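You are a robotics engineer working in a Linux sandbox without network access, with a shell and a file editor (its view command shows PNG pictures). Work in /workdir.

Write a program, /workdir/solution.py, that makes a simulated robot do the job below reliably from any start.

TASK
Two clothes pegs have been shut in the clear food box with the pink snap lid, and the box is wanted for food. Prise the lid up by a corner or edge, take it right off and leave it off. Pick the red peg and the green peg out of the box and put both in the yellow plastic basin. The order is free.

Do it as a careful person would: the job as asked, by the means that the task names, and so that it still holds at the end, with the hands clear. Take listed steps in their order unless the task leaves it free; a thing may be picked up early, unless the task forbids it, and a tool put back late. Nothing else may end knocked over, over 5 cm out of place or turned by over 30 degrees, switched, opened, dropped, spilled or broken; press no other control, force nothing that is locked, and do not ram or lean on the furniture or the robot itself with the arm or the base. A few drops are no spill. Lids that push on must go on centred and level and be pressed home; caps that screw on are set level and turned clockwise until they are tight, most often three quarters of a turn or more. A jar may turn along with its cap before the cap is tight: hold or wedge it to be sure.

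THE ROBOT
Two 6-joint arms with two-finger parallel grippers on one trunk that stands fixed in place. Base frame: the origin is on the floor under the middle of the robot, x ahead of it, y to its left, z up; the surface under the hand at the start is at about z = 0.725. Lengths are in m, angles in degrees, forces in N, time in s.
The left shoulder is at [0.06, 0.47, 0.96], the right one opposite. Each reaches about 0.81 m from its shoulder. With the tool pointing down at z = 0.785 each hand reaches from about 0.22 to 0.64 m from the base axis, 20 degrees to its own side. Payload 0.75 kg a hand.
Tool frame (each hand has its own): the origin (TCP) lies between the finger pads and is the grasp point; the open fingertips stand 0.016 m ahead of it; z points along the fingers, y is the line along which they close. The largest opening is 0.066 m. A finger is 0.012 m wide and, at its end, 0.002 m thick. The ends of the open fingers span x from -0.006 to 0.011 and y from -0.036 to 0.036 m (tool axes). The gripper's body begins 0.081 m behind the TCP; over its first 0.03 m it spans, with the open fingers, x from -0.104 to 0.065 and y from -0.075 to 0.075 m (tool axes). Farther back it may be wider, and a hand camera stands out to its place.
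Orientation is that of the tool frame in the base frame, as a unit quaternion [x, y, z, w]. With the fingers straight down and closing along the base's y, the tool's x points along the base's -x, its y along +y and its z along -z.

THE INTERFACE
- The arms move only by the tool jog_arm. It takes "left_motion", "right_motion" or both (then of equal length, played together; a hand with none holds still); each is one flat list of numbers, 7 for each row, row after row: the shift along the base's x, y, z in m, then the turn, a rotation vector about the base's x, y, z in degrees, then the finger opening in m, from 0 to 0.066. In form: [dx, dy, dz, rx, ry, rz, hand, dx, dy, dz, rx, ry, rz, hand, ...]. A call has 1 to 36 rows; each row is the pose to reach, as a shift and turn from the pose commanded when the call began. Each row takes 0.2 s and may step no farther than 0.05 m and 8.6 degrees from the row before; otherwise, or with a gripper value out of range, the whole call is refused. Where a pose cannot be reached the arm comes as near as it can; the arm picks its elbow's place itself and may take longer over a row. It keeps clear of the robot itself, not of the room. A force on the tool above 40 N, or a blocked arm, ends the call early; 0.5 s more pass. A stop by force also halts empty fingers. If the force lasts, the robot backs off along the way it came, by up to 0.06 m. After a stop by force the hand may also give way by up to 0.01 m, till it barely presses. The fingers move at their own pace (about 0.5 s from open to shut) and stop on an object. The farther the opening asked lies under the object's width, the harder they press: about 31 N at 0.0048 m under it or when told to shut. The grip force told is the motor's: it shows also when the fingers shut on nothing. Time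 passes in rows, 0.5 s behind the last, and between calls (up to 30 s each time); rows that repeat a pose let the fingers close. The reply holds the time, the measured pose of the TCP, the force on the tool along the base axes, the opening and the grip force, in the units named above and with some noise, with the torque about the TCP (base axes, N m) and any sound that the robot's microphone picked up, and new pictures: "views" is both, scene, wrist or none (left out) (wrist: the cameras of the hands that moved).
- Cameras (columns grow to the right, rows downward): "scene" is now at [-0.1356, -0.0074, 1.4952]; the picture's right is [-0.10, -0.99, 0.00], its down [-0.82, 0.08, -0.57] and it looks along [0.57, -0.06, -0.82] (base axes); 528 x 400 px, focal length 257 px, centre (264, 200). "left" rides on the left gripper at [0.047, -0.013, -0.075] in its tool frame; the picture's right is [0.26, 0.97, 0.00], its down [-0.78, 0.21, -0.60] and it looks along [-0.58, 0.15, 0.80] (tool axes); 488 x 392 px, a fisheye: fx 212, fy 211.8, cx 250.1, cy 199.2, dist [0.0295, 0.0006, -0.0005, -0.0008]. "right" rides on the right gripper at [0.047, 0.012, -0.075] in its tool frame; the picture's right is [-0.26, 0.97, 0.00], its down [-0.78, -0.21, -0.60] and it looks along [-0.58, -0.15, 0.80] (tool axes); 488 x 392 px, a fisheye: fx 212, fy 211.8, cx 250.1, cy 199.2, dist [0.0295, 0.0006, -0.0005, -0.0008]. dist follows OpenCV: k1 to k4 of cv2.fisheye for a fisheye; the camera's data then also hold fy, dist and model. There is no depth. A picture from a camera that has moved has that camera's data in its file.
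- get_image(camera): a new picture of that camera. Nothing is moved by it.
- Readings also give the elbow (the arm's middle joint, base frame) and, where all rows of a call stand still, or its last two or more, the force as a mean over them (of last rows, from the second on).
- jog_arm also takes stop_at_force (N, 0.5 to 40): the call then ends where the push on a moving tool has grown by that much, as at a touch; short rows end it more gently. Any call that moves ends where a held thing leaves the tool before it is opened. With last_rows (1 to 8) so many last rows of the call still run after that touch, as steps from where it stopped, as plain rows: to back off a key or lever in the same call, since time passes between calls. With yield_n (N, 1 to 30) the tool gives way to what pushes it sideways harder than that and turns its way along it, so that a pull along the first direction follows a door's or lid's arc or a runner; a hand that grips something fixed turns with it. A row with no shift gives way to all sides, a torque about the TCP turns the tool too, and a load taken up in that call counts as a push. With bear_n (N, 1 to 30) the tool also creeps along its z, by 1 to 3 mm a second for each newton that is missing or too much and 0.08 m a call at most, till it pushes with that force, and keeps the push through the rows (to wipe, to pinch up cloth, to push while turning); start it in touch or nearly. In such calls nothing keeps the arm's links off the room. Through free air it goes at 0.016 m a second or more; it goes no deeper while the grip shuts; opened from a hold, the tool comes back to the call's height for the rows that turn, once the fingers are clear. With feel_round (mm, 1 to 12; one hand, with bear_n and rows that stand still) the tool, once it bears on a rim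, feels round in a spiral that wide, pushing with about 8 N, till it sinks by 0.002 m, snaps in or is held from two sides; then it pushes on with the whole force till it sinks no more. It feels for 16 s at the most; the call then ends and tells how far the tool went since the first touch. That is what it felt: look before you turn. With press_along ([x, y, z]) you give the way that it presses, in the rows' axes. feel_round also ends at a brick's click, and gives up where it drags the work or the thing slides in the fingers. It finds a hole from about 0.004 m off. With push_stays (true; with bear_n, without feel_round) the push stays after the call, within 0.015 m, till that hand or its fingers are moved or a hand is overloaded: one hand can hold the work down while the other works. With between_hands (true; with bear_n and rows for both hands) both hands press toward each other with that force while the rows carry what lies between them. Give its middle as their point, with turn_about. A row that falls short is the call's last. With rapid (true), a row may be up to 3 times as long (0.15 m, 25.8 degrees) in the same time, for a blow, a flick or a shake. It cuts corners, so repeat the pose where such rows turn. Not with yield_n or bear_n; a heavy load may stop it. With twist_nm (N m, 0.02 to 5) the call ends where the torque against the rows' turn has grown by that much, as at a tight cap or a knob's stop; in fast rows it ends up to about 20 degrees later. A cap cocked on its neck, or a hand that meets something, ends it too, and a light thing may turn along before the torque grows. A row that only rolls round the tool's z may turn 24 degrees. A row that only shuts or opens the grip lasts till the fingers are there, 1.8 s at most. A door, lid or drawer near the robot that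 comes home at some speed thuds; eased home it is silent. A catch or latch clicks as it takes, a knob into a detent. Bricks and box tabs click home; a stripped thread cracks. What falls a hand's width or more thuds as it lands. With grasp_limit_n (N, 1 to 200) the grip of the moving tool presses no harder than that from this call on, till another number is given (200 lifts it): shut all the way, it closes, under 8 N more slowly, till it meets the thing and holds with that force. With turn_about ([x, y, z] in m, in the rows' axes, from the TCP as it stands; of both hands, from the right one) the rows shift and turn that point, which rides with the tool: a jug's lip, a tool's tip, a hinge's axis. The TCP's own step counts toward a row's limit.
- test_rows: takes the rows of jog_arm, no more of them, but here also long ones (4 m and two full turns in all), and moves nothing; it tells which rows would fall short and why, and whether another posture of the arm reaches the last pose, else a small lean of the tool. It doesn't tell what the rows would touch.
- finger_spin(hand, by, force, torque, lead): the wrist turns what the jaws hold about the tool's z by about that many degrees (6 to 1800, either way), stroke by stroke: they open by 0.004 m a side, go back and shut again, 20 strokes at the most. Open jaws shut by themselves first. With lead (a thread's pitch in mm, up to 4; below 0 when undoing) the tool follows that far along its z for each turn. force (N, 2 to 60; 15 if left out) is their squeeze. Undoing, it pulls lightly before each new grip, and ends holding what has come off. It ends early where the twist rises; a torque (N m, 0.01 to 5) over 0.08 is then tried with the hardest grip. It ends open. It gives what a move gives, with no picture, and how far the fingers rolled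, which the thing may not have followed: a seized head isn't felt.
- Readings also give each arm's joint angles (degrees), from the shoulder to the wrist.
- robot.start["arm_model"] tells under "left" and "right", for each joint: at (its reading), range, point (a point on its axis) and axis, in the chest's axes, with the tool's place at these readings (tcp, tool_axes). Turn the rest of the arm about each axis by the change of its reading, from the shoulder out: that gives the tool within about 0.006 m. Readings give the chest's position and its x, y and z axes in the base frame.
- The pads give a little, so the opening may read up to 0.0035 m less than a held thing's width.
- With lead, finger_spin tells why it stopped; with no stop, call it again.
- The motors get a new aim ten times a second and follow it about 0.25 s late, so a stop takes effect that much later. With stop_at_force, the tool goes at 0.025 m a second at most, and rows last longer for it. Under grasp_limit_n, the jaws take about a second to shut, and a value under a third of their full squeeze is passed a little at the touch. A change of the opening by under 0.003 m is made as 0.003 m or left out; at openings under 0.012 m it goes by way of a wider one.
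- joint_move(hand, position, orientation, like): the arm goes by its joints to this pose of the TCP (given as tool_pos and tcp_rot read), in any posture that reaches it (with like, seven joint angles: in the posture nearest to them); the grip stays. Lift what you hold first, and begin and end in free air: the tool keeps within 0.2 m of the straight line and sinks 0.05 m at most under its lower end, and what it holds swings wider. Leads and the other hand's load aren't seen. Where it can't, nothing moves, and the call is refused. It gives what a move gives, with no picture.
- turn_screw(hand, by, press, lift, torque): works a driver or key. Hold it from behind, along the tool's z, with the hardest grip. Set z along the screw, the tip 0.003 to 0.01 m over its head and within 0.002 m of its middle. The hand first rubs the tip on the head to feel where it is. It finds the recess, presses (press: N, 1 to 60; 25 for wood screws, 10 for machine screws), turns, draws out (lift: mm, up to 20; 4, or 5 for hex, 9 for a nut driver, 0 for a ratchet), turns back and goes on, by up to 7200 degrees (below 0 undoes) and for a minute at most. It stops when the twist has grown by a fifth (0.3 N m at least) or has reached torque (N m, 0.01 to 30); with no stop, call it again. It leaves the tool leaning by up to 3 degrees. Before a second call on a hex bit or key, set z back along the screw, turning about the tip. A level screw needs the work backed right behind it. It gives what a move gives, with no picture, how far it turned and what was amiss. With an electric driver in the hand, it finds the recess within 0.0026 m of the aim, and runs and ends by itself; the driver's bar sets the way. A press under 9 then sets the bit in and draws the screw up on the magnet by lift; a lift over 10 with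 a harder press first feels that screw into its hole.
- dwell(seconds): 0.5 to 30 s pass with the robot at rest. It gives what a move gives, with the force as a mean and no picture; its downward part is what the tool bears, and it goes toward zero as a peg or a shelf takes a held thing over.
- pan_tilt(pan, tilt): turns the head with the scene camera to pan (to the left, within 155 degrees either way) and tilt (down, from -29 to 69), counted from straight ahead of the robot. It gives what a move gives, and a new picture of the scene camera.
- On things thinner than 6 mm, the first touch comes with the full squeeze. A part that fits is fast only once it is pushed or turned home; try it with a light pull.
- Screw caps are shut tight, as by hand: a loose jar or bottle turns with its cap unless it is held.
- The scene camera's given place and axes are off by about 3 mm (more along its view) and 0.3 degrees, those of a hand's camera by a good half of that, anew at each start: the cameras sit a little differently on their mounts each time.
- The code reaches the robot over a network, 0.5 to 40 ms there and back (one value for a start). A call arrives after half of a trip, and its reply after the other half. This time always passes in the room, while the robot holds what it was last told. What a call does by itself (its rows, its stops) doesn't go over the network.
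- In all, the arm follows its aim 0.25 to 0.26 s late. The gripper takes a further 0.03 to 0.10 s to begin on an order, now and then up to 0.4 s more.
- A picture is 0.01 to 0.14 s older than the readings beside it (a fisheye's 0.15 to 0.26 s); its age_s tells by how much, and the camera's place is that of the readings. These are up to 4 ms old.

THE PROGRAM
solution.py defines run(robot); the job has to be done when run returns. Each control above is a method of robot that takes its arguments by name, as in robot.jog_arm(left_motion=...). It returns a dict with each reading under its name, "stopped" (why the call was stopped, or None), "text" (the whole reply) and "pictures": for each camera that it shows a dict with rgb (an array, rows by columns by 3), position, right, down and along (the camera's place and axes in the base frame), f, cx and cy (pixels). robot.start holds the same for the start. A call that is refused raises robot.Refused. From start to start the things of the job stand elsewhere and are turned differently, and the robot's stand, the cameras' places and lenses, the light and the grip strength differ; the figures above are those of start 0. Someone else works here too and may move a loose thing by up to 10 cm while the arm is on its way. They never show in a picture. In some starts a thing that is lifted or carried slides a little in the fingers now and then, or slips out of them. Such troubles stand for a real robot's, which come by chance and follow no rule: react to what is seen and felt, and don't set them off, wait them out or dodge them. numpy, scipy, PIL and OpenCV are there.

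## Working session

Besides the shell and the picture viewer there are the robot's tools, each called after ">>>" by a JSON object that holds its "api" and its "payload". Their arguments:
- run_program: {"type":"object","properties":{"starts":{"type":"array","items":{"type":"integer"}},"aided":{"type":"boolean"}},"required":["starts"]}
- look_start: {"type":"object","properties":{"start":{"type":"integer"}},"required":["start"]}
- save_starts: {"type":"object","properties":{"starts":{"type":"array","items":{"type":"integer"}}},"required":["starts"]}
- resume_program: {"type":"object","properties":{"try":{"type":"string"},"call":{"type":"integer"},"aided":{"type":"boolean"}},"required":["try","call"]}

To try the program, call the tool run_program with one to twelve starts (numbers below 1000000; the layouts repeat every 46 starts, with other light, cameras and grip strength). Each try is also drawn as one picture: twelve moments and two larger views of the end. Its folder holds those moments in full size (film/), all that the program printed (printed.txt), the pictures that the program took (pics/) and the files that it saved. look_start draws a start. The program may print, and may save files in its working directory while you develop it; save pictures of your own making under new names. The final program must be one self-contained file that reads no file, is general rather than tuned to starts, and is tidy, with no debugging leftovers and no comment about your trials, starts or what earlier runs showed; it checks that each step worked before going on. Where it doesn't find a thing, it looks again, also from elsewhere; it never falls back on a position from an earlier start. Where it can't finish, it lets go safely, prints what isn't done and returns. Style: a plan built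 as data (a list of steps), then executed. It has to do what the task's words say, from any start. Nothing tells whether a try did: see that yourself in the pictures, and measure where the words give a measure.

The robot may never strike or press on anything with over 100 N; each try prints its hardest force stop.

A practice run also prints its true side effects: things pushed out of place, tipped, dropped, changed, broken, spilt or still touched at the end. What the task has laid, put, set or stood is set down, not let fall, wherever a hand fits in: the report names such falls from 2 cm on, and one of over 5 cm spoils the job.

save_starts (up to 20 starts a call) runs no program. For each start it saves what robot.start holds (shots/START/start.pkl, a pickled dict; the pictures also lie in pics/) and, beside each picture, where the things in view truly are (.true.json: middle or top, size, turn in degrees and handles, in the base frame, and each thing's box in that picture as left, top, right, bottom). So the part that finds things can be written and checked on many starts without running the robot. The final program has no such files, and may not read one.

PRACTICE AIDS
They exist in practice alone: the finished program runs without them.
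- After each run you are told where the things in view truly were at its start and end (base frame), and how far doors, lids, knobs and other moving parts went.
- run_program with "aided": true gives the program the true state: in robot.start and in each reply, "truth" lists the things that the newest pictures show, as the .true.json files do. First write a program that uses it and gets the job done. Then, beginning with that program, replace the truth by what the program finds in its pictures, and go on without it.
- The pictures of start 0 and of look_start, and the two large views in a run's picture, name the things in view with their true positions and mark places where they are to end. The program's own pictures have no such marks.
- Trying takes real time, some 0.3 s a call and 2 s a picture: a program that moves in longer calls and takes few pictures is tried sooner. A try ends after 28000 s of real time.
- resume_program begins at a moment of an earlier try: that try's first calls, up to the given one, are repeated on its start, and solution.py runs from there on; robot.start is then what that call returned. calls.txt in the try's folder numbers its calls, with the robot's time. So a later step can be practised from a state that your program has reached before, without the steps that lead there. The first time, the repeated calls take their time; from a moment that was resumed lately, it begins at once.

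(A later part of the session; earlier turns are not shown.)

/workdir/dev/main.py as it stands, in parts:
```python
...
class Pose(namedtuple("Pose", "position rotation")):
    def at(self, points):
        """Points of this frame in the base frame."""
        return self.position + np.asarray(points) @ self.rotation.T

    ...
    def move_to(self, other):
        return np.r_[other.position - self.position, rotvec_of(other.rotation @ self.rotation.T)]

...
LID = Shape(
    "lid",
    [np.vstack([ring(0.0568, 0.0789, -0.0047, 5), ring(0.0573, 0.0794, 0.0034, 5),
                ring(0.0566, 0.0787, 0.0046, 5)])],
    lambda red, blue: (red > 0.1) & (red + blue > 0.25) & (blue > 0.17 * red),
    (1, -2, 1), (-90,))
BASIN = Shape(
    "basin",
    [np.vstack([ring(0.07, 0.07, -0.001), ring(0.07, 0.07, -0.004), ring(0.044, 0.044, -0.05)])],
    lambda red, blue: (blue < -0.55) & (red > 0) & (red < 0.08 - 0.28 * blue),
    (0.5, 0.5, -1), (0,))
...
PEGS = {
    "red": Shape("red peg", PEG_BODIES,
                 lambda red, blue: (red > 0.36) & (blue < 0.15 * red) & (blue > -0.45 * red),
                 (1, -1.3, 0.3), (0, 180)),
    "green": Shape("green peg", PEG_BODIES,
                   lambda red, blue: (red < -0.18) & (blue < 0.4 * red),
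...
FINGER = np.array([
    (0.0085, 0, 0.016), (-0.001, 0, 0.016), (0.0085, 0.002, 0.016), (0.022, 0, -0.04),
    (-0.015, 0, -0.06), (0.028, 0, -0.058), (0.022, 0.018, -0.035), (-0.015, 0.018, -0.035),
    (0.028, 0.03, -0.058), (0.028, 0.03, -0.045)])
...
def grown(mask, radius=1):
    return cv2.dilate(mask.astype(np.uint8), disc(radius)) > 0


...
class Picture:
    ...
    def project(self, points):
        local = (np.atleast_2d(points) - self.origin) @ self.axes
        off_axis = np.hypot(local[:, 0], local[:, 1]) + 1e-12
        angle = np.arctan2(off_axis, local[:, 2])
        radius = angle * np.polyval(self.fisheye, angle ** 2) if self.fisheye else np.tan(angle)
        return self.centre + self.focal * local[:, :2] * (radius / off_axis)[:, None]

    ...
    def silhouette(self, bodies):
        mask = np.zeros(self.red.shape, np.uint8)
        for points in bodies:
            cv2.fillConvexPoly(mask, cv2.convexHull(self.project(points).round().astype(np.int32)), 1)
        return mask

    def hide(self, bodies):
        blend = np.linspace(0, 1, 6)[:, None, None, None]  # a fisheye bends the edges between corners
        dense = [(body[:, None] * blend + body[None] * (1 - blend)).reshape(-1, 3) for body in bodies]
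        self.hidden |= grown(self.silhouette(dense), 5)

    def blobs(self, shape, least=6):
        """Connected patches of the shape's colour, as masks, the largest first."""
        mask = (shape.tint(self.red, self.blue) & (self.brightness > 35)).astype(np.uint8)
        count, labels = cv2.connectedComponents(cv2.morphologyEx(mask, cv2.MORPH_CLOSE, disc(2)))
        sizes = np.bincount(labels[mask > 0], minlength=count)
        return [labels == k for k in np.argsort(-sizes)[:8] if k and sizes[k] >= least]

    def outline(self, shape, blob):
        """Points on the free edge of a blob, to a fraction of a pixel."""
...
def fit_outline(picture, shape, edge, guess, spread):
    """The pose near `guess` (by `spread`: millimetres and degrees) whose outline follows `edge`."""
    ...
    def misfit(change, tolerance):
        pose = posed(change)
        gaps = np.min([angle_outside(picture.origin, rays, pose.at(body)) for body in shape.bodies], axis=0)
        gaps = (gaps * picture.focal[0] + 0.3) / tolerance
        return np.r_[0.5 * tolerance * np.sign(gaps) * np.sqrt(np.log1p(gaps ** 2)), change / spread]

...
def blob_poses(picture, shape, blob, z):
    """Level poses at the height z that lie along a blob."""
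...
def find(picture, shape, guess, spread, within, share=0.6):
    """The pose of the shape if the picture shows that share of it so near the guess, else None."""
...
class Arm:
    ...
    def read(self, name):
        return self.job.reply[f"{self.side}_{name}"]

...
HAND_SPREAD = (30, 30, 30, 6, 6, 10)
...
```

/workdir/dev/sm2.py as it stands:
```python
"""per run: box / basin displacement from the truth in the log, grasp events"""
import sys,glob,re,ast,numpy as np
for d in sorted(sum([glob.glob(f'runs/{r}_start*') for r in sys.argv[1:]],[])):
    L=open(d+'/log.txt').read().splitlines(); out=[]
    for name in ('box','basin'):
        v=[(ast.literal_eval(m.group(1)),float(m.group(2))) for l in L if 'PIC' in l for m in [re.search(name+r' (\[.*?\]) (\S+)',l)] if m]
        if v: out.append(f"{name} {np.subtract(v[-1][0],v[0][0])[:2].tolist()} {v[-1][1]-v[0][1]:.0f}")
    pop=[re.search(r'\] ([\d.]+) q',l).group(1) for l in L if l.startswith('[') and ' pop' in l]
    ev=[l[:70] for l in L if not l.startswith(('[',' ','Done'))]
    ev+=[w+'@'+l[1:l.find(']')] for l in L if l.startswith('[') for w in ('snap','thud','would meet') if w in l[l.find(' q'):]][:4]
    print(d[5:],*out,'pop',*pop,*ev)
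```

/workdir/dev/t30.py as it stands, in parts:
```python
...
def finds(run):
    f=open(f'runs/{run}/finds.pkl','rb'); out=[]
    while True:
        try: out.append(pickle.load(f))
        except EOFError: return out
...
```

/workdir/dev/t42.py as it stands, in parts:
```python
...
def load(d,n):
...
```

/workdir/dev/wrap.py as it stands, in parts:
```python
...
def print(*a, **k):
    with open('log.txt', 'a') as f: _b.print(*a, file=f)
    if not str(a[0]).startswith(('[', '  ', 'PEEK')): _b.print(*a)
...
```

```bash
cd /workdir; cat dev/ov2.py; python3 dev/ov2.py runs/088_start225 /tmp/a.png 1.5 2 4 5 7 9
```

```text
# overlay of the fitted shapes of a run: ov2.py rundir out scale cols n n n
import sys,pickle,numpy as np,cv2
sys.path.insert(0,'dev')
from main import *
d,out,S,cols=sys.argv[1],sys.argv[2],float(sys.argv[3]),int(sys.argv[4])
F=[]
with open(d+'/finds.pkl','rb') as f:
    while True:
        try: F.append(pickle.load(f))
        except EOFError: break
SH={s.name:s for s in (LID,BASIN,*PEGS.values())}
ims=[]
for a in sys.argv[5:]:
    n,*c=a.split(':'); n=int(n)
    P=pickle.load(open(f'{d}/p{n:02d}.pkl','rb')); pic=Picture(P['pic'],P['gains'])
    im=cv2.resize(P['pic']['rgb'],None,fx=S,fy=S,interpolation=cv2.INTER_CUBIC)[...,::-1].copy()
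    for f in F:
        if f['n']!=n: continue
        for pose,col in ((f['guess'],(255,128,0)),(f['pose'],(0,255,0))):
            if pose is None: continue
            for b in SH[f['shape']].bodies:
                h=cv2.convexHull(((pic.project(Pose(*pose).at(b))+0.5)*S).astype(np.int32))
                cv2.polylines(im,[h],True,col,1)
    if c:
        l,t,r,b=[int(int(v)*S) for v in c[0].split(',')]; im=im[t:b,l:r].copy()
    cv2.putText(im,str(n),(5,20),0,0.7,(0,255,255),2); ims.append(im)
w=max(i.shape[1] for i in ims);h=max(i.shape[0] for i in ims)
M=np.zeros((h*((len(ims)+cols-1)//cols),w*cols,3),np.uint8)
for k,i in enumerate(ims): M[k//cols*h:k//cols*h+i.shape[0],k%cols*w:k%cols*w+i.shape[1]]=i
cv2.imwrite(out,M)
```

View /tmp/a.png

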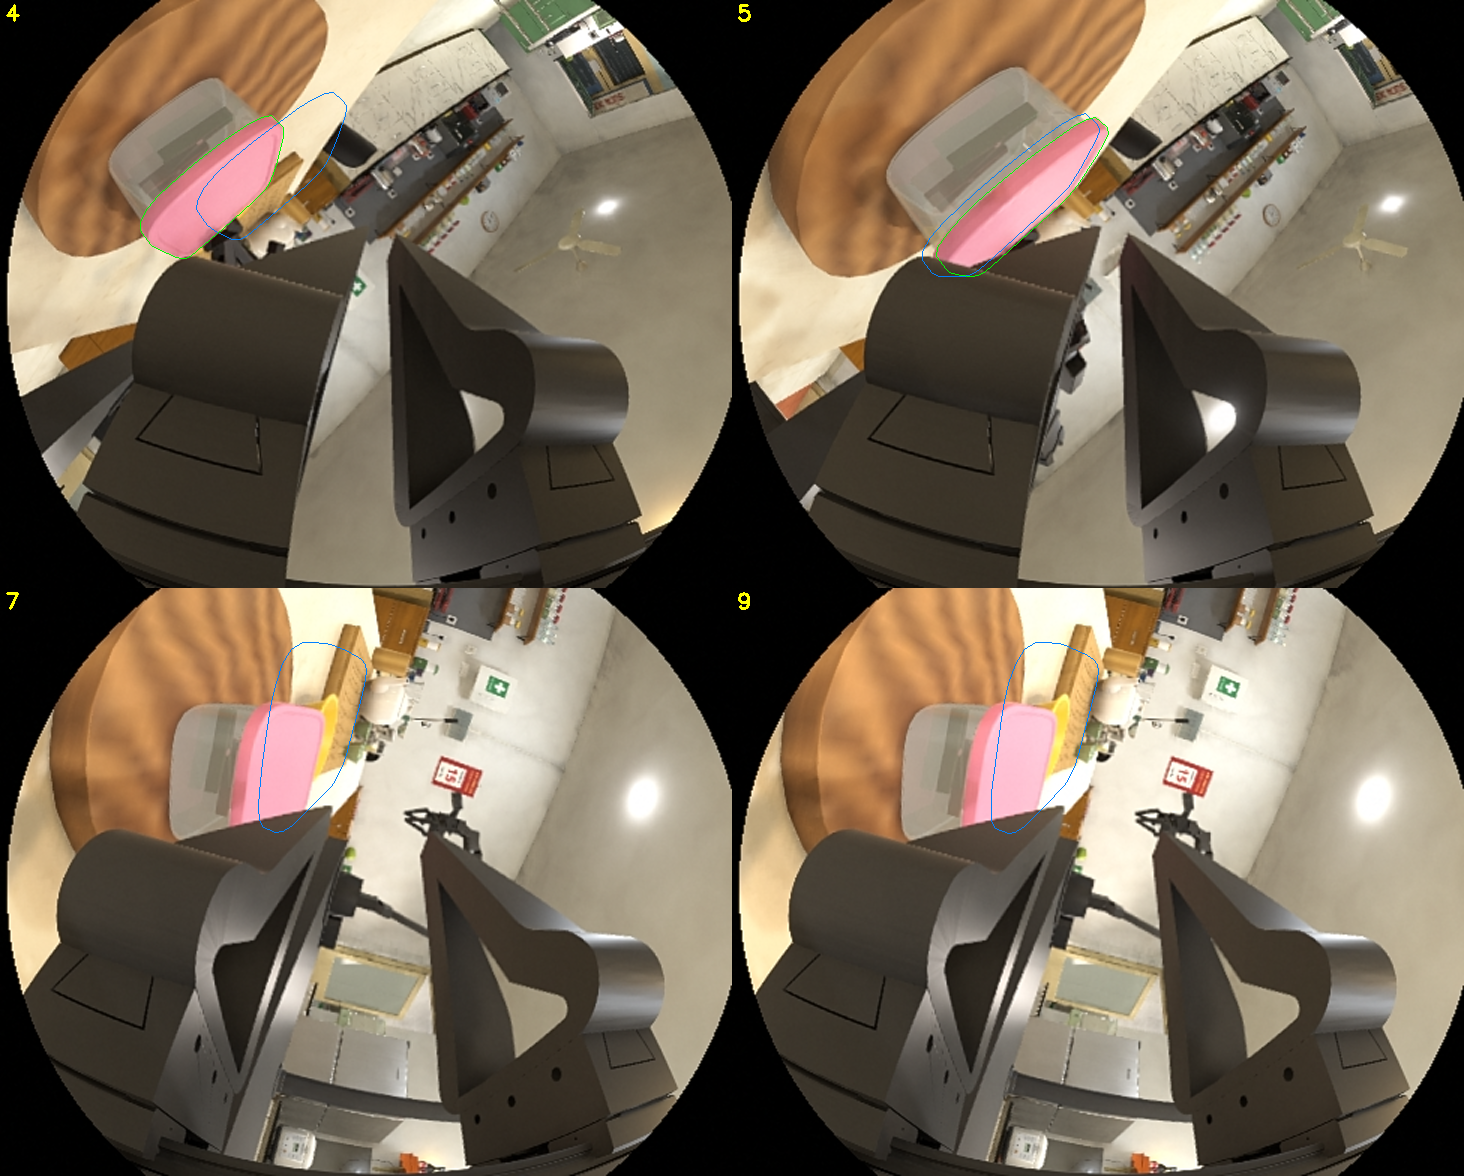

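```bash
cd /workdir; cat dev/t42.py | head -30; cat > dev/t45.py <<'E'
import sys,pickle,numpy as np
sys.path.insert(0,'dev')
from main import *
d=sys.argv[1]; n=int(sys.argv[2])
F=[]
with open(d+'/finds.pkl','rb') as f:
    while True:
        try: F.append(pickle.load(f))
        except EOFError: break
P=pickle.load(open(f'{d}/p{n:02d}.pkl','rb')); print(P.keys())
pic=Picture(P['pic'],P['gains'])
f=[f for f in F if f['n']==n][0]; print({k:v for k,v in f.items() if k!='hidden'})
if 'hidden' in f: pic.hidden=f['hidden']
g=Pose(*f['guess'])
for w in (0.05,0.07,0.1):
    p=find(pic,LID,g,HAND_SPREAD,w)
    print(w, None if p is None else (np.round(g.move_to(p)*[1000,1000,1000,1,1,1],1), np.linalg.norm(p.position-g.position)))
E
python3 dev/t45.py runs/088_start225 7; cat dev/wrap.py
```

```text
import sys,pickle,numpy as np,cv2
sys.path.insert(0,'dev')
from main import *
import main
def load(d,n):
    P=pickle.load(open(f'{d}/p{n:02d}.pkl','rb')); pic=Picture(P['pic'],P['gains']); s=P['name']; R=P['read']
    tool=Pose(np.array(R[s+'_tool_pos']),Rotation.from_quat(R[s+'_tcp_rot']).as_matrix())
    finger=FINGER+[0,R[s+'_opening']/2,0]
    pic.hide([tool.at(finger*[1,k,1]) for k in (-1,1)])
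    F=[]
    with open(d+'/finds.pkl','rb') as f:
        while True:
            try: x=pickle.load(f)
            except EOFError: break
            if x['n']==n: F.append(x)
    return P,pic,tool,F
if __name__=='__main__':
    d=sys.argv[1]
    SH={s.name:s for s in PEGS.values()}
    ims=[]
    for n in map(int,sys.argv[2:]):
        P,pic,tool,F=load(d,n); f=F[0]; sh=SH[f['shape']]
        print(n,'fingers',tool.rotation[:,2].round(2),'lean',round(90+elevation(tool.rotation[:,2]),1),'q',P['read'][P['name']+'_joint angles'])
        g=Pose(*f['guess']); blobs=pic.blobs(sh,25)
        im=cv2.resize(P['pic']['rgb'],None,fx=3,fy=3,interpolation=cv2.INTER_NEAREST)[...,::-1].copy()
        for b in blobs[:2]:
            e=pic.outline(sh,b)
            if len(e)>=20:
                p=fit_outline(pic,sh,e,g,np.array(f['spread'],float))
                print('  blob',b.sum(),len(e),(1000*(p.position-g.position)).round(1),f['within'])
dict_keys(['pic', 'gains', 'name', 'read', 'truth'])
{'n': 7, 'shape': 'lid', 'guess': (array([0.48415171, 0.09505536, 0.81727665]), array([[ 0.99978172,  0.00149718, -0.02083918],
       [-0.00168464,  0.99995825, -0.00898058],
       [ 0.02082487,  0.00901373,  0.99974251]])), 'spread': (30, 30, 30, 6, 6, 10), 'within': 0.05, 'pose': None}
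0.05 None
0.07 None
0.1 (array([-51.8, -63.2, -51.3,  -3.5,  -0.6,  -8.2]), np.float64(0.09653336546087571))


# ---- development logging
import pickle as _pickle, time as _time
np.set_printoptions(precision=3, suppress=True, linewidth=220)
_find, _call, _picture = find, Job.call, Job.picture
_state = dict(n=0, truth=None)
def _mm(v): return (np.asarray(v) * 1000).round().astype(int).tolist()
def find(picture, shape, guess, spread, within, share=0.6):
    t = _time.process_time(); pose = _find(picture, shape, guess, spread, within, share)
    _pickle.dump(dict(n=picture.n, shape=shape.name, guess=tuple(guess), spread=spread, within=within, pose=pose and tuple(pose)), open('finds.pkl', 'ab'))
    print(f"   FIND #{picture.n} {shape.name}", pose and (_mm(pose.position), rotvec_of(pose.rotation).round(1).tolist(), 'moved', _mm(pose.position - guess.position)), round(_time.process_time() - t, 1))
    return pose
def _log_call(self, control, **a):
    try: _call(self, control, **a)
    finally:
        R = self.reply
        for side in ([a['hand']] if 'hand' in a else [k[:-7] for k in a if k.endswith('_motion')]):
            arm = self.left if side == 'left' else self.right
            m = a.get(side + '_motion')
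            import inspect
            who = [f.function for f in inspect.stack()[1:9] if f.function not in ('jog', 'play_rows', 'command', 'reach', 'carry_out', 'run', '<genexpr>')][:2]
            print(f"[{R['clock']}] {'<'.join(who)} {side[0]}", 'JM' if m is None else _mm(m[-7:-4]), '->', _mm(arm.tip), 'F', np.round(arm.read('wrist_force')).astype(int).tolist(), arm.read('opening'), 'q', arm.angles.round().astype(int).tolist() if m is None else '', R.get('heard') or '', R['stopped'] or '', *[l[l.find('(row'):][:90] for l in R['text'].splitlines() if 'out of reach' in l])
def _log_picture(self, control, name, **a):
    r = self.send(control, **a); p = Picture(r['pictures'][name], self.gains[name]); _state['n'] += 1; p.n = _state['n']
    side = name if name != 'scene' else 'left'
    _pickle.dump(dict(pic=r['pictures'][name], gains=self.gains[name], name=name, read={k: v for k, v in self.reply.items() if k not in ('pictures', 'text')}, truth=r.get('truth')), open(f'p{p.n:02d}.pkl', 'wb'))
    T = r.get('truth') or []
    print(f"  PIC #{p.n} {name}", ' | '.join(f"{t['name'].split()[-1]} {_mm(t['centre'])} {t.get('yaw'):.0f} {t.get('tilt')}" for t in T if t['name'] in ('lid', 'food box', 'plastic basin', 'clothes peg')))
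    return p
Job.call, Job.picture = _log_call, _log_picture
def peek(job, name='left', tag=''):
    r = job.robot.get_image(camera=name); T = r.get('truth') or []
    print(f"  PEEK {tag}", ' | '.join(f"{t['name'].split()[-1]} {_mm(t['centre'])} {t.get('yaw'):.0f} {t.get('tilt')}" for t in T if t['name'] in ('lid', 'food box')),
          *[f"{a.side[0]} {_mm(a.tip)} F {np.round(a.read('wrist_force')).astype(int).tolist()}" for a in job.arms])
import builtins as _b
def print(*a, **k):
    with open('log.txt', 'a') as f: _b.print(*a, file=f)
    if not str(a[0]).startswith(('[', '  ', 'PEEK')): _b.print(*a)
_MODEL = {'left': {'at': [44.19, 22.69, 0.0, 79.33, 0.0, 78.6, 44.02], 'range': [[-175.0, 175.0], [-104.0, 70.0], [0.0, 0.0], [2.0, 178.0], [-175.0, 175.0], [-105.0, 126.0], [-175.0, 175.0]], 'point': [[0.06, 0.47, -0.048], [0.06, 0.47, 0.0], [0.06, 0.47, 0.0], [0.1824, 0.351, 0.2538], [0.3226, 0.2147, 0.2122], [0.3927, 0.1465, 0.1913], [0.3919, 0.1473, 0.0866]], 'axis': [[0.0, 0.0, -1.0], [0.6971, 0.717, 0.0], [0.0, 0.0, 0.0], [0.6971, 0.717, 0.0], [-0.7013, 0.6818, 0.2082], [0.6971, 0.717, 0.0001], [0.0077, -0.0076, 0.9999]], 'slides': [False, False, False, False, False, False, False], 'tcp': [0.3913, 0.148, -0.0084], 'tool_axes': [[-1.0, 0.0022, 0.007], [0.0023, 1.0, 0.0076], [-0.0069, 0.0076, -0.9999]]}, 'right': {'at': [41.0, 9.61, 0.0, 89.81, 0.01, 81.16, 40.82], 'range': [[-175.0, 175.0], [-104.0, 70.0], [0.0, 0.0], [2.0, 178.0], [-175.0, 175.0], [-105.0, 126.0], [-175.0, 175.0]], 'point': [[0.06, -0.47, -0.0481], [0.06, -0.47, 0.0], [0.06, -0.47, 0.0], [0.1421, -0.3986, 0.2858], [0.291, -0.2692, 0.2531], [0.3655, -0.2045, 0.2367], [0.3647, -0.2052, 0.132]], 'axis': [[0.0, 0.0, 1.0], [-0.656, 0.7548, 0.0], [0.0, 0.0, 0.0], [-0.656, 0.7548, 0.0], [0.7446, 0.6472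, -0.1637], [-0.656, 0.7548, 0.0001], [-0.0078, -0.0066, -0.9999]], 'slides': [False, False, False, False, False, False, False], 'tcp': [0.364, -0.2058, 0.037], 'tool_axes': [[-1.0, -0.0021, 0.007], [-0.0022, 1.0, -0.0066], [-0.007, -0.0066, -1.0]]}}
_init = Job.__init__
def _resume_init(self, robot):
    if 'arm_model' not in robot.start:
        robot.start['arm_model'] = _MODEL
        robot.start.setdefault('chest position', [0, 0, 0.96]); robot.start.setdefault('chest axes', np.eye(3).tolist())
    if len(robot.start.get('pictures') or ()) < 3:
        robot.start['pictures'] = {n: robot.get_image(camera=n)['pictures'][n] for n in ('left', 'right', 'scene')}
    _init(self, robot)
Job.__init__ = _resume_init


_clamp = clamp_box
def clamp_box(job, *a):
    undo = _clamp(job, *a)
    print('  CLAMP', round(squeeze(job)), [np.round(a.read('wrist_force')).tolist() for a in job.arms])
    return undo
```

```bash
cd /workdir; python3 - <<'E'
import re,glob,numpy as np
rows=[]
for d in sorted(glob.glob('runs/08[0-8]_start*')):
    try: L=open(d+'/log.txt').read().split('\n')
    except: continue
    cam=None
    for l in L:
        m=re.match(r'\s+PIC #(\d+) (\w+)',l)
        if m: cam=m.group(2)
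        m=re.match(r"\s+FIND #(\d+) (lid|basin) \((\[.*?\]), (\[.*?\]), 'moved', (\[.*?\])\)",l)
        if m and cam!='scene':
            mv=np.array(eval(m.group(5))); rows.append((np.linalg.norm(mv),d,m.group(1),m.group(2),cam,mv))
rows.sort(key=lambda r:-r[0])
for r in rows[:40]: print(round(r[0]),*r[1:])
print(len(rows))
E
python3 dev/sm2.py 088
```

```text
47 runs/088_start225 4 lid left [-41  -9 -22]
45 runs/088_start221 4 lid left [39 22 -3]
39 runs/088_start221 7 lid left [33  8 20]
39 runs/088_start216 4 lid left [32 22 -6]
38 runs/080_start266 30 basin right [-24  29   8]
37 runs/088_start215 4 lid left [30 21  8]
37 runs/084_start254 4 lid left [ 31  15 -14]
36 runs/088_start215 14 lid left [29 21  6]
36 runs/080_start176 24 basin left [-28  22   7]
36 runs/084_start260 22 lid left [-22 -24 -16]
35 runs/084_start260 16 lid left [-21 -23 -17]
35 runs/088_start215 9 lid left [29 19  5]
34 runs/084_start260 19 lid left [-21 -22 -16]
34 runs/082_start154 4 lid left [29 17 -1]
34 runs/084_start260 13 lid left [-21 -20 -17]
33 runs/084_start239 4 lid left [-31 -10   3]
32 runs/084_start239 7 lid left [-22  11 -21]
32 runs/084_start254 7 lid left [22 -5 23]
32 runs/084_start260 10 lid left [-21 -18 -16]
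31 runs/088_start217 28 basin right [-20 -24   4]
31 runs/084_start260 7 lid left [-20 -18 -16]
31 runs/081_start176 24 basin left [-23  20   7]
30 runs/088_start216 7 lid left [24  7 17]
30 runs/086_start260 9 lid left [-19 -17 -16]
30 runs/082_start159 4 lid left [-21 -10 -19]
30 runs/084_start255 4 lid left [22 20  3]
29 runs/084_start273 7 lid left [-26 -12  -7]
29 runs/083_start185 4 lid left [22 13 14]
29 runs/085_start253 28 basin right [-26 -10   7]
28 runs/085_start256 4 lid left [21 15 11]
28 runs/082_start156 25 basin right [-22   3  17]
28 runs/083_start184 30 basin right [  5 -26   9]
28 runs/082_start160 28 basin right [-25  -6  10]
27 runs/087_start256 7 lid left [22 16  4]
27 runs/082_start154 7 lid left [24  3 13]
27 runs/088_start216 19 basin left [-3 27  4]
27 runs/084_start256 4 lid left [20 15 11]
27 runs/082_start156 28 basin right [-23   4  14]
27 runs/084_start255 7 lid left [23  8 12]
27 runs/085_start256 7 lid left [21 14 10]
722
088_start202 box [2, -24] 1 basin [-7, -5] 1 pop 0.0216
088_start207 box [2, -4] 6 basin [0, 2] -1 pop 0.0215
088_start212 box [8, -14] 1 basin [-3, 4] -1 pop 0.0307
088_start215 box [4, -17] 1 basin [-1, -7] 0 pop 0.0216 take the lid off: the fingers did not get the loose lid put the red peg in the basin: the left hand does not see the red peg w
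088_start216 box [3, -17] -2 basin [-7, 17] 1 pop 0.0191
088_start217 box [11, -10] 0 basin [-8, -13] -1 pop 0.0203
088_start219 box [3, -15] -1 basin [-2, 0] 0 pop 0.0215
088_start221 box [3, -19] -2 basin [0, -1] 0 pop 0.0203
088_start223 box [8, -18] -1 basin [-3, -4] 0 pop 0.0207
088_start225 box [0, 4] 1 basin [0, 0] 0 pop 0.0205 take the lid off: the left hand does not see the lid where it was take the lid off: the left hand does not see the lid where it was take the lid off: the left hand does not see the lid where it was take the lid off: the left hand does not see the lid where it was take the lid off: the left hand does not see the lid where it was take the lid off: the left hand does not see the lid where it was Not done: take the lid off; put the green peg in the basin; put the re
088_start226 box [11, -18] -3 basin [-5, 8] -3 pop 0.0206
088_start227 box [-9, 4] 0 basin [-3, -12] -5 pop 0.0216
```

```bash
cd /workdir; cat > dev/t45.py <<'E'
import sys,pickle,numpy as np
sys.path.insert(0,'dev')
from main import *
from t42 import load
d=sys.argv[1]
for n in map(int,sys.argv[2:]):
    P,pic,tool,F=load(d,n); f=F[0]
    g=Pose(*f['guess'])
    for w in (0.05,0.07,0.1):
        p=find(pic,LID,g,HAND_SPREAD,w)
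        print(n,w, None if p is None else (np.round(g.move_to(p)*[1000,1000,1000,1,1,1],1), np.linalg.norm(p.position-g.position).round(4)))
E
python3 dev/t45.py runs/088_start225 4 7 9 11; cat runs/088_start225/printed.txt | tail -30 | cut -c1-400
```

```text
4 0.05 (array([-41.5,  -9.1, -22.3,   3.5,   0.3,  -7.6]), np.float64(0.048))
4 0.07 (array([-41.5,  -9.1, -22.3,   3.5,   0.3,  -7.6]), np.float64(0.048))
4 0.1 (array([-41.5,  -9.1, -22.3,   3.5,   0.3,  -7.6]), np.float64(0.048))
7 0.05 None
7 0.07 (array([-40.5,  24.1, -12.6,   6.1,   0.6,  -8.1]), np.float64(0.0488))
7 0.1 (array([-65.1,  -0.6, -28.4,  -2.3,  -4. , -94.4]), np.float64(0.071))
9 0.05 None
9 0.07 None
9 0.1 (array([-64.8,   0.1, -28. ,  -2. ,  -3.9, -94.7]), np.float64(0.0706))
11 0.05 None
11 0.07 None
11 0.1 (array([-65.6,  -1.4, -28.3,  -2.3,  -3.8, -94.8]), np.float64(0.0714))
take the lid off: the left hand does not see the lid where it was
take the lid off: the left hand does not see the lid where it was
take the lid off: the left hand does not see the lid where it was
take the lid off: the left hand does not see the lid where it was
take the lid off: the left hand does not see the lid where it was
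take the lid off: the left hand does not see the lid where it was
Not done: take the lid off; put the green peg in the basin; put the red peg in the basin; check the basin; clear the hands
```

```bash
cd /workdir; cat > dev/t46.py <<'E'
import sys,pickle,numpy as np
sys.path.insert(0,'dev')
from main import *
from t42 import load
d=sys.argv[1]; ims=[]
for n in map(int,sys.argv[2:]):
    P,pic,tool,F=load(d,n); f=F[0]
    g=Pose(*f['guess'])
    print(n,'truth',[(t['name'],np.round(t['centre'],3)) for t in P['truth'] if t['name']=='lid'], 'cam',pic.origin.round(3))
    blob=pic.blobs(LID,50)[0]; edge=pic.outline(LID,blob); shown=~pic.hidden
    im=cv2.resize(P['pic']['rgb'],None,fx=3,fy=3,interpolation=cv2.INTER_CUBIC)[...,::-1].copy()
    for e in edge: cv2.circle(im,tuple(((e+0.5)*3).astype(int)),1,(0,0,0),-1)
    for start,col in zip([g,*blob_poses(pic,LID,blob,g.position[2])],[(0,255,0),(255,0,0)]):
        p=fit_outline(pic,LID,edge,start,np.array(HAND_SPREAD,float))
        model=pic.silhouette([p.at(b) for b in LID.bodies])>0
        either=(model|blob)&shown
        match=(either&grown(model)&grown(blob)).sum()/either.sum()
        print('  start',np.round(g.move_to(start)*[1000,1000,1000,1,1,1],1),'->',np.round(g.move_to(p)*[1000,1000,1000,1,1,1],1),np.linalg.norm(p.position-g.position).round(4),round(match,3))
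        h=cv2.convexHull(((pic.project(p.at(LID.bodies[0]))+0.5)*3).astype(np.int32)); cv2.polylines(im,[h],True,col,1)
    ims.append(im[100:650,300:850])
cv2.imwrite('/tmp/a.png',np.hstack(ims))
E
python3 dev/t46.py runs/088_start225 7 9
```

```text
7 truth [('lid', array([0.486, 0.103, 0.817]))] cam [0.526 0.315 0.885]
  start [0. 0. 0. 0. 0. 0.] -> [-65.1  -0.6 -28.4  -2.3  -4.  -94.4] 0.071 0.981
  start [ -9.2  69.3   0.   -0.4   1.2 -13.5] -> [-40.5  24.1 -12.6   6.1   0.6  -8.1] 0.0488 0.983
9 truth [('lid', array([0.486, 0.103, 0.817]))] cam [0.526 0.315 0.883]
  start [0. 0. 0. 0. 0. 0.] -> [-64.8   0.1 -28.   -2.   -3.9 -94.7] 0.0706 0.977
  start [ -8.7  70.1   0.   -0.3   1.3 -13.3] -> [-40.2  25.5 -12.1   6.2   0.5  -8.2] 0.0491 0.977
```

View /tmp/a.png

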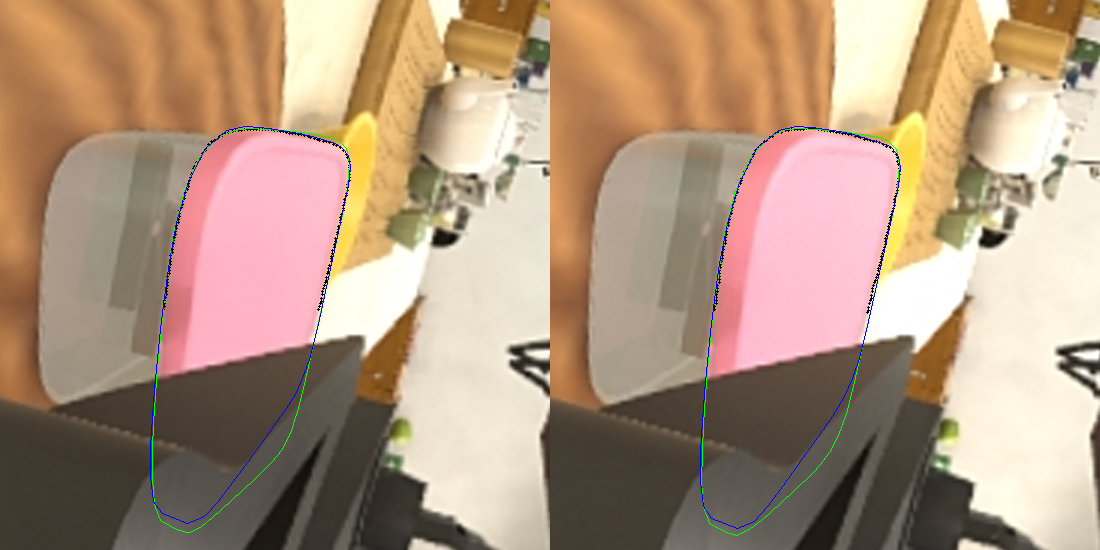

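```bash
cd /workdir; cp dev/main.py dev/main_v10.py; cat > dev/t47.py <<'E'
# regression of all saved finds against the present main.py
import sys,pickle,glob,numpy as np
sys.path.insert(0,'dev')
from main import *
import main
from multiprocessing import Pool
SH={s.name:s for s in (LID,BASIN,*PEGS.values())}
def one(d):
    F=[];out=[]
    try:
        with open(d+'/finds.pkl','rb') as f:
            while True:
                try: F.append(pickle.load(f))
                except EOFError: break
    except FileNotFoundError: return []
    import main_v10 as old
    for f in F:
        P=pickle.load(open(f"{d}/p{f['n']:02d}.pkl",'rb')); pic=Picture(P['pic'],P['gains']); s=P['name']; R=P['read']
        if s!='scene':
            tool=Pose(np.array(R[s+'_tool_pos']),Rotation.from_quat(R[s+'_tcp_rot']).as_matrix())
            finger=FINGER+[0,R[s+'_opening']/2,0]
            pic.hide([tool.at(finger*[1,k,1]) for k in (-1,1)])
        sh=SH[f['shape']]; share=0.6 if 'peg' not in sh.name else (0.2 if f['within']==0.015 else 0.5)
        a=old.find(pic,sh,Pose(*f['guess']),f['spread'],f['within'],share)
        b=main.find(pic,sh,Pose(*f['guess']),f['spread'],f['within'],share)
        if a is None or b is None: out.append((d,f['n'],s,sh.name,f['within'],a is not None,b is not None,None))
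        else: out.append((d,f['n'],s,sh.name,f['within'],True,True,Pose(*a).move_to(b)*[1000,1000,1000,1,1,1]))
    return out
if __name__=='__main__':
    ds=[d for p in sys.argv[1:] for d in sorted(glob.glob(f'runs/{p}_start*'))]
    R=sum(Pool(4).map(one,ds),[])
    print(len(R))
    for r in R:
        if r[5]!=r[6] or (r[7] is not None and (np.linalg.norm(r[7][:3])>2 or np.abs(r[7][3:5] if r[3]=='basin' else r[7][3:]).max()>3)): print(*r[:7],None if r[7] is None else r[7].round(1))
E
nproc; python3 - <<'E'
s=open('/workdir/dev/main.py').read()
s=s.replace("return np.r_[0.5 * tolerance * np.sign(gaps) * np.sqrt(np.log1p(gaps ** 2)), change / spread]","return np.r_[0.5 * np.sign(gaps) * np.sqrt(np.log1p(gaps ** 2)), change / spread]")
open('/workdir/dev/main.py','w').write(s)
E
python3 dev/t46.py runs/088_start225 7 9; time OMP_NUM_THREADS=1 python3 dev/t47.py 088 084
```

```text
2
7 truth [('lid', array([0.486, 0.103, 0.817]))] cam [0.526 0.315 0.885]
  start [0. 0. 0. 0. 0. 0.] -> [-43.2   2.3 -22.3   3.8   0.1  -7.7] 0.0487 0.981
  start [ -9.2  69.3   0.   -0.4   1.2 -13.5] -> [-40.5  24.1 -12.6   6.1   0.6  -8.1] 0.0488 0.983
9 truth [('lid', array([0.486, 0.103, 0.817]))] cam [0.526 0.315 0.883]
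  start [0. 0. 0. 0. 0. 0.] -> [-42.7   4.3 -21.5   4.    0.1  -7.9] 0.048 0.981
  start [ -8.7  70.1   0.   -0.3   1.3 -13.3] -> [-40.2  25.5 -12.1   6.2   0.5  -8.2] 0.0491 0.977
968
runs/088_start216 6 scene basin 0.6 True True [ 1.1  3.  -0.5  0.3  0.4  0.6]
runs/088_start216 9 scene basin 0.6 True True [ 1.1  3.1 -0.5  0.3  0.4  0.4]
runs/088_start216 20 left basin 0.025 True True [  0.   -0.    0.    3.7  -0.5 103.2]
runs/088_start225 7 left lid 0.05 False True None
runs/088_start225 9 left lid 0.05 False True None
runs/088_start225 11 left lid 0.05 False True None
runs/088_start225 13 left lid 0.05 False True None
runs/088_start225 15 left lid 0.05 False True None
runs/088_start225 17 left lid 0.05 False True None
runs/084_start274 11 right green peg 0.025 True True [ 3.6  1.1 -3.6 -0.7 -0.3 -0.2]
real	1m29.956s
user	2m48.499s
sys	0m2.722s
```

```bash
cd /workdir; python3 - <<'E'
import re,glob,numpy as np
# jumps of box / basin between pictures, in all aided runs
for d in sorted(glob.glob('runs/0[5-8]*_start*')):
    try: L=open(d+'/log.txt').read().split('\n')
    except: continue
    last={};t=0;act=''
    for l in L:
        m=re.match(r'\[([\d.]+)\] (\S+)',l)
        if m: t=float(m.group(1)); act=m.group(2)
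        if l.startswith('  PIC'):
            for name,pos in re.findall(r'(box|basin) (\[.*?\])',l):
                p=np.array(eval(pos))
                if name in last and np.linalg.norm(p-last[name][0])>45: print(d,name,last[name],p,t,act)
                last[name]=(p,t)
E
grep -n "" runs/084_start259/log.txt | cut -c1-170 | sed -n '/PIC #1[0-9]/p' | head -20
```

```text
runs/052_start119 box (array([370, 202, 789]), 84.5) [438 196 789] 112.2 look<see_lid
runs/052_start3 box (array([495,  56, 789]), 74.7) [445  46 789] 101.6 look<see_lid
runs/057_start126 box (array([400, 331, 789]), 11.2) [400 260 789] 24.8 travel<park
runs/061_start34 box (array([361, 331, 789]), 29.1) [358 281 789] 42.3 travel<park
runs/061_start34 box (array([363, 283, 789]), 152.6) [358 335 789] 165.3 travel<park
runs/061_start36 box (array([364, 337, 789]), 29.6) [363 274 789] 44.8 travel<park
runs/061_start38 box (array([401, 276, 789]), 68.6) [351 269 789] 105.2 travel<park
runs/067_start36 box (array([356, 337, 789]), 30.9) [355 278 789] 43.4 travel<park
runs/070_start238 box (array([372, 250, 789]), 119.5) [372 300 789] 132.3 travel<park
runs/070_start264 box (array([400, 331, 789]), 11.5) [354 331 789] 24.1 travel<park
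runs/070_start264 box (array([354, 331, 789]), 29.6) [353 258 789] 42.7 travel<park
runs/070_start264 box (array([353, 258, 789]), 64.0) [309 210 777] 115.0 travel<park
runs/070_start266 box (array([356, 337, 789]), 30.1) [353 270 789] 44.7 travel<park
runs/070_start266 box (array([337, 261, 789]), 170.1) [327 337 789] 186.9 travel<park
runs/072_start264 box (array([400, 331, 789]), 11.3) [400 246 789] 24.7 travel<park
runs/072_start266 box (array([400, 336, 789]), 11.2) [399 265 789] 25.8 travel<park
runs/075_start266 box (array([364, 337, 789]), 30.4) [361 270 789] 45.2 travel<park
runs/075_start266 box (array([358, 273, 789]), 106.8) [350 333 789] 122.3 travel<park
runs/080_start264 box (array([366, 331, 789]), 28.9) [363 245 789] 44.2 travel<park
runs/080_start264 box (array([363, 237, 789]), 107.6) [366 335 789] 123.0 travel<park
runs/080_start266 box (array([366, 337, 789]), 30.5) [363 270 789] 45.4 travel<park
runs/080_start266 box (array([360, 267, 789]), 110.9) [359 334 789] 127.5 travel<park
runs/084_start259 basin (array([ 420, -184,  751]), 157.7) [ 394 -268  751] 162.2 look<pick_peg
93:  PIC #10 left box [497, 86, 789] 92 0 | peg [488, 80, 769] 91 0 | basin [420, -184, 751] 20 0 | peg [512, 101, 769] 91 0 | lid [406, 324, 730] 89 0 | peg [695, 294, 7
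100:  PIC #11 left box [497, 86, 789] 92 0 | peg [488, 80, 769] 91 0 | basin [420, -184, 751] 20 0 | peg [512, 101, 769] 91 0 | lid [406, 324, 730] 89 0 | peg [695, 294, 
107:  PIC #12 left box [497, 86, 789] 92 0 | peg [488, 80, 769] 91 0 | basin [420, -184, 751] 20 0 | peg [512, 101, 769] 91 0 | lid [406, 324, 730] 89 0 | peg [695, 294, 
143:  PIC #13 right box [499, 81, 789] 88 0 | peg [491, 75, 769] 88 0 | basin [420, -184, 751] 20 0 | peg [359, -64, 730] 94 0 | lid [406, 324, 730] 89 0
150:  PIC #14 right box [499, 81, 789] 88 0 | peg [491, 75, 769] 88 0 | basin [394, -268, 751] 21 0 | peg [359, -64, 730] 94 0 | lid [406, 324, 730] 89 0
156:  PIC #15 right box [499, 81, 789] 88 0 | peg [491, 75, 769] 88 0 | basin [394, -268, 751] 21 0 | peg [359, -64, 730] 94 0 | lid [406, 324, 730] 89 0
177:  PIC #16 right box [499, 81, 789] 88 0 | peg [491, 75, 769] 88 0 | basin [394, -268, 751] 21 0 | peg [395, -200, 892] 92 3 | lid [406, 324, 730] 89 0
183:  PIC #17 scene box [499, 81, 789] 88 0 | peg [491, 75, 769] 88 0 | basin [394, -268, 751] 21 0 | peg [307, -579, 986] 88 15 | lid [406, 324, 730] 89 0
189:  PIC #18 right box [499, 81, 789] 88 0 | peg [491, 75, 769] 88 0 | basin [394, -268, 751] 21 0 | peg [366, -278, 887] 88 3 | lid [406, 324, 730] 89 0
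194:  PIC #19 right box [499, 81, 789] 88 0 | peg [491, 75, 769] 88 0 | basin [394, -268, 751] 21 0 | peg [365, -265, 830] 87 4 | lid [406, 324, 730] 89 0
```

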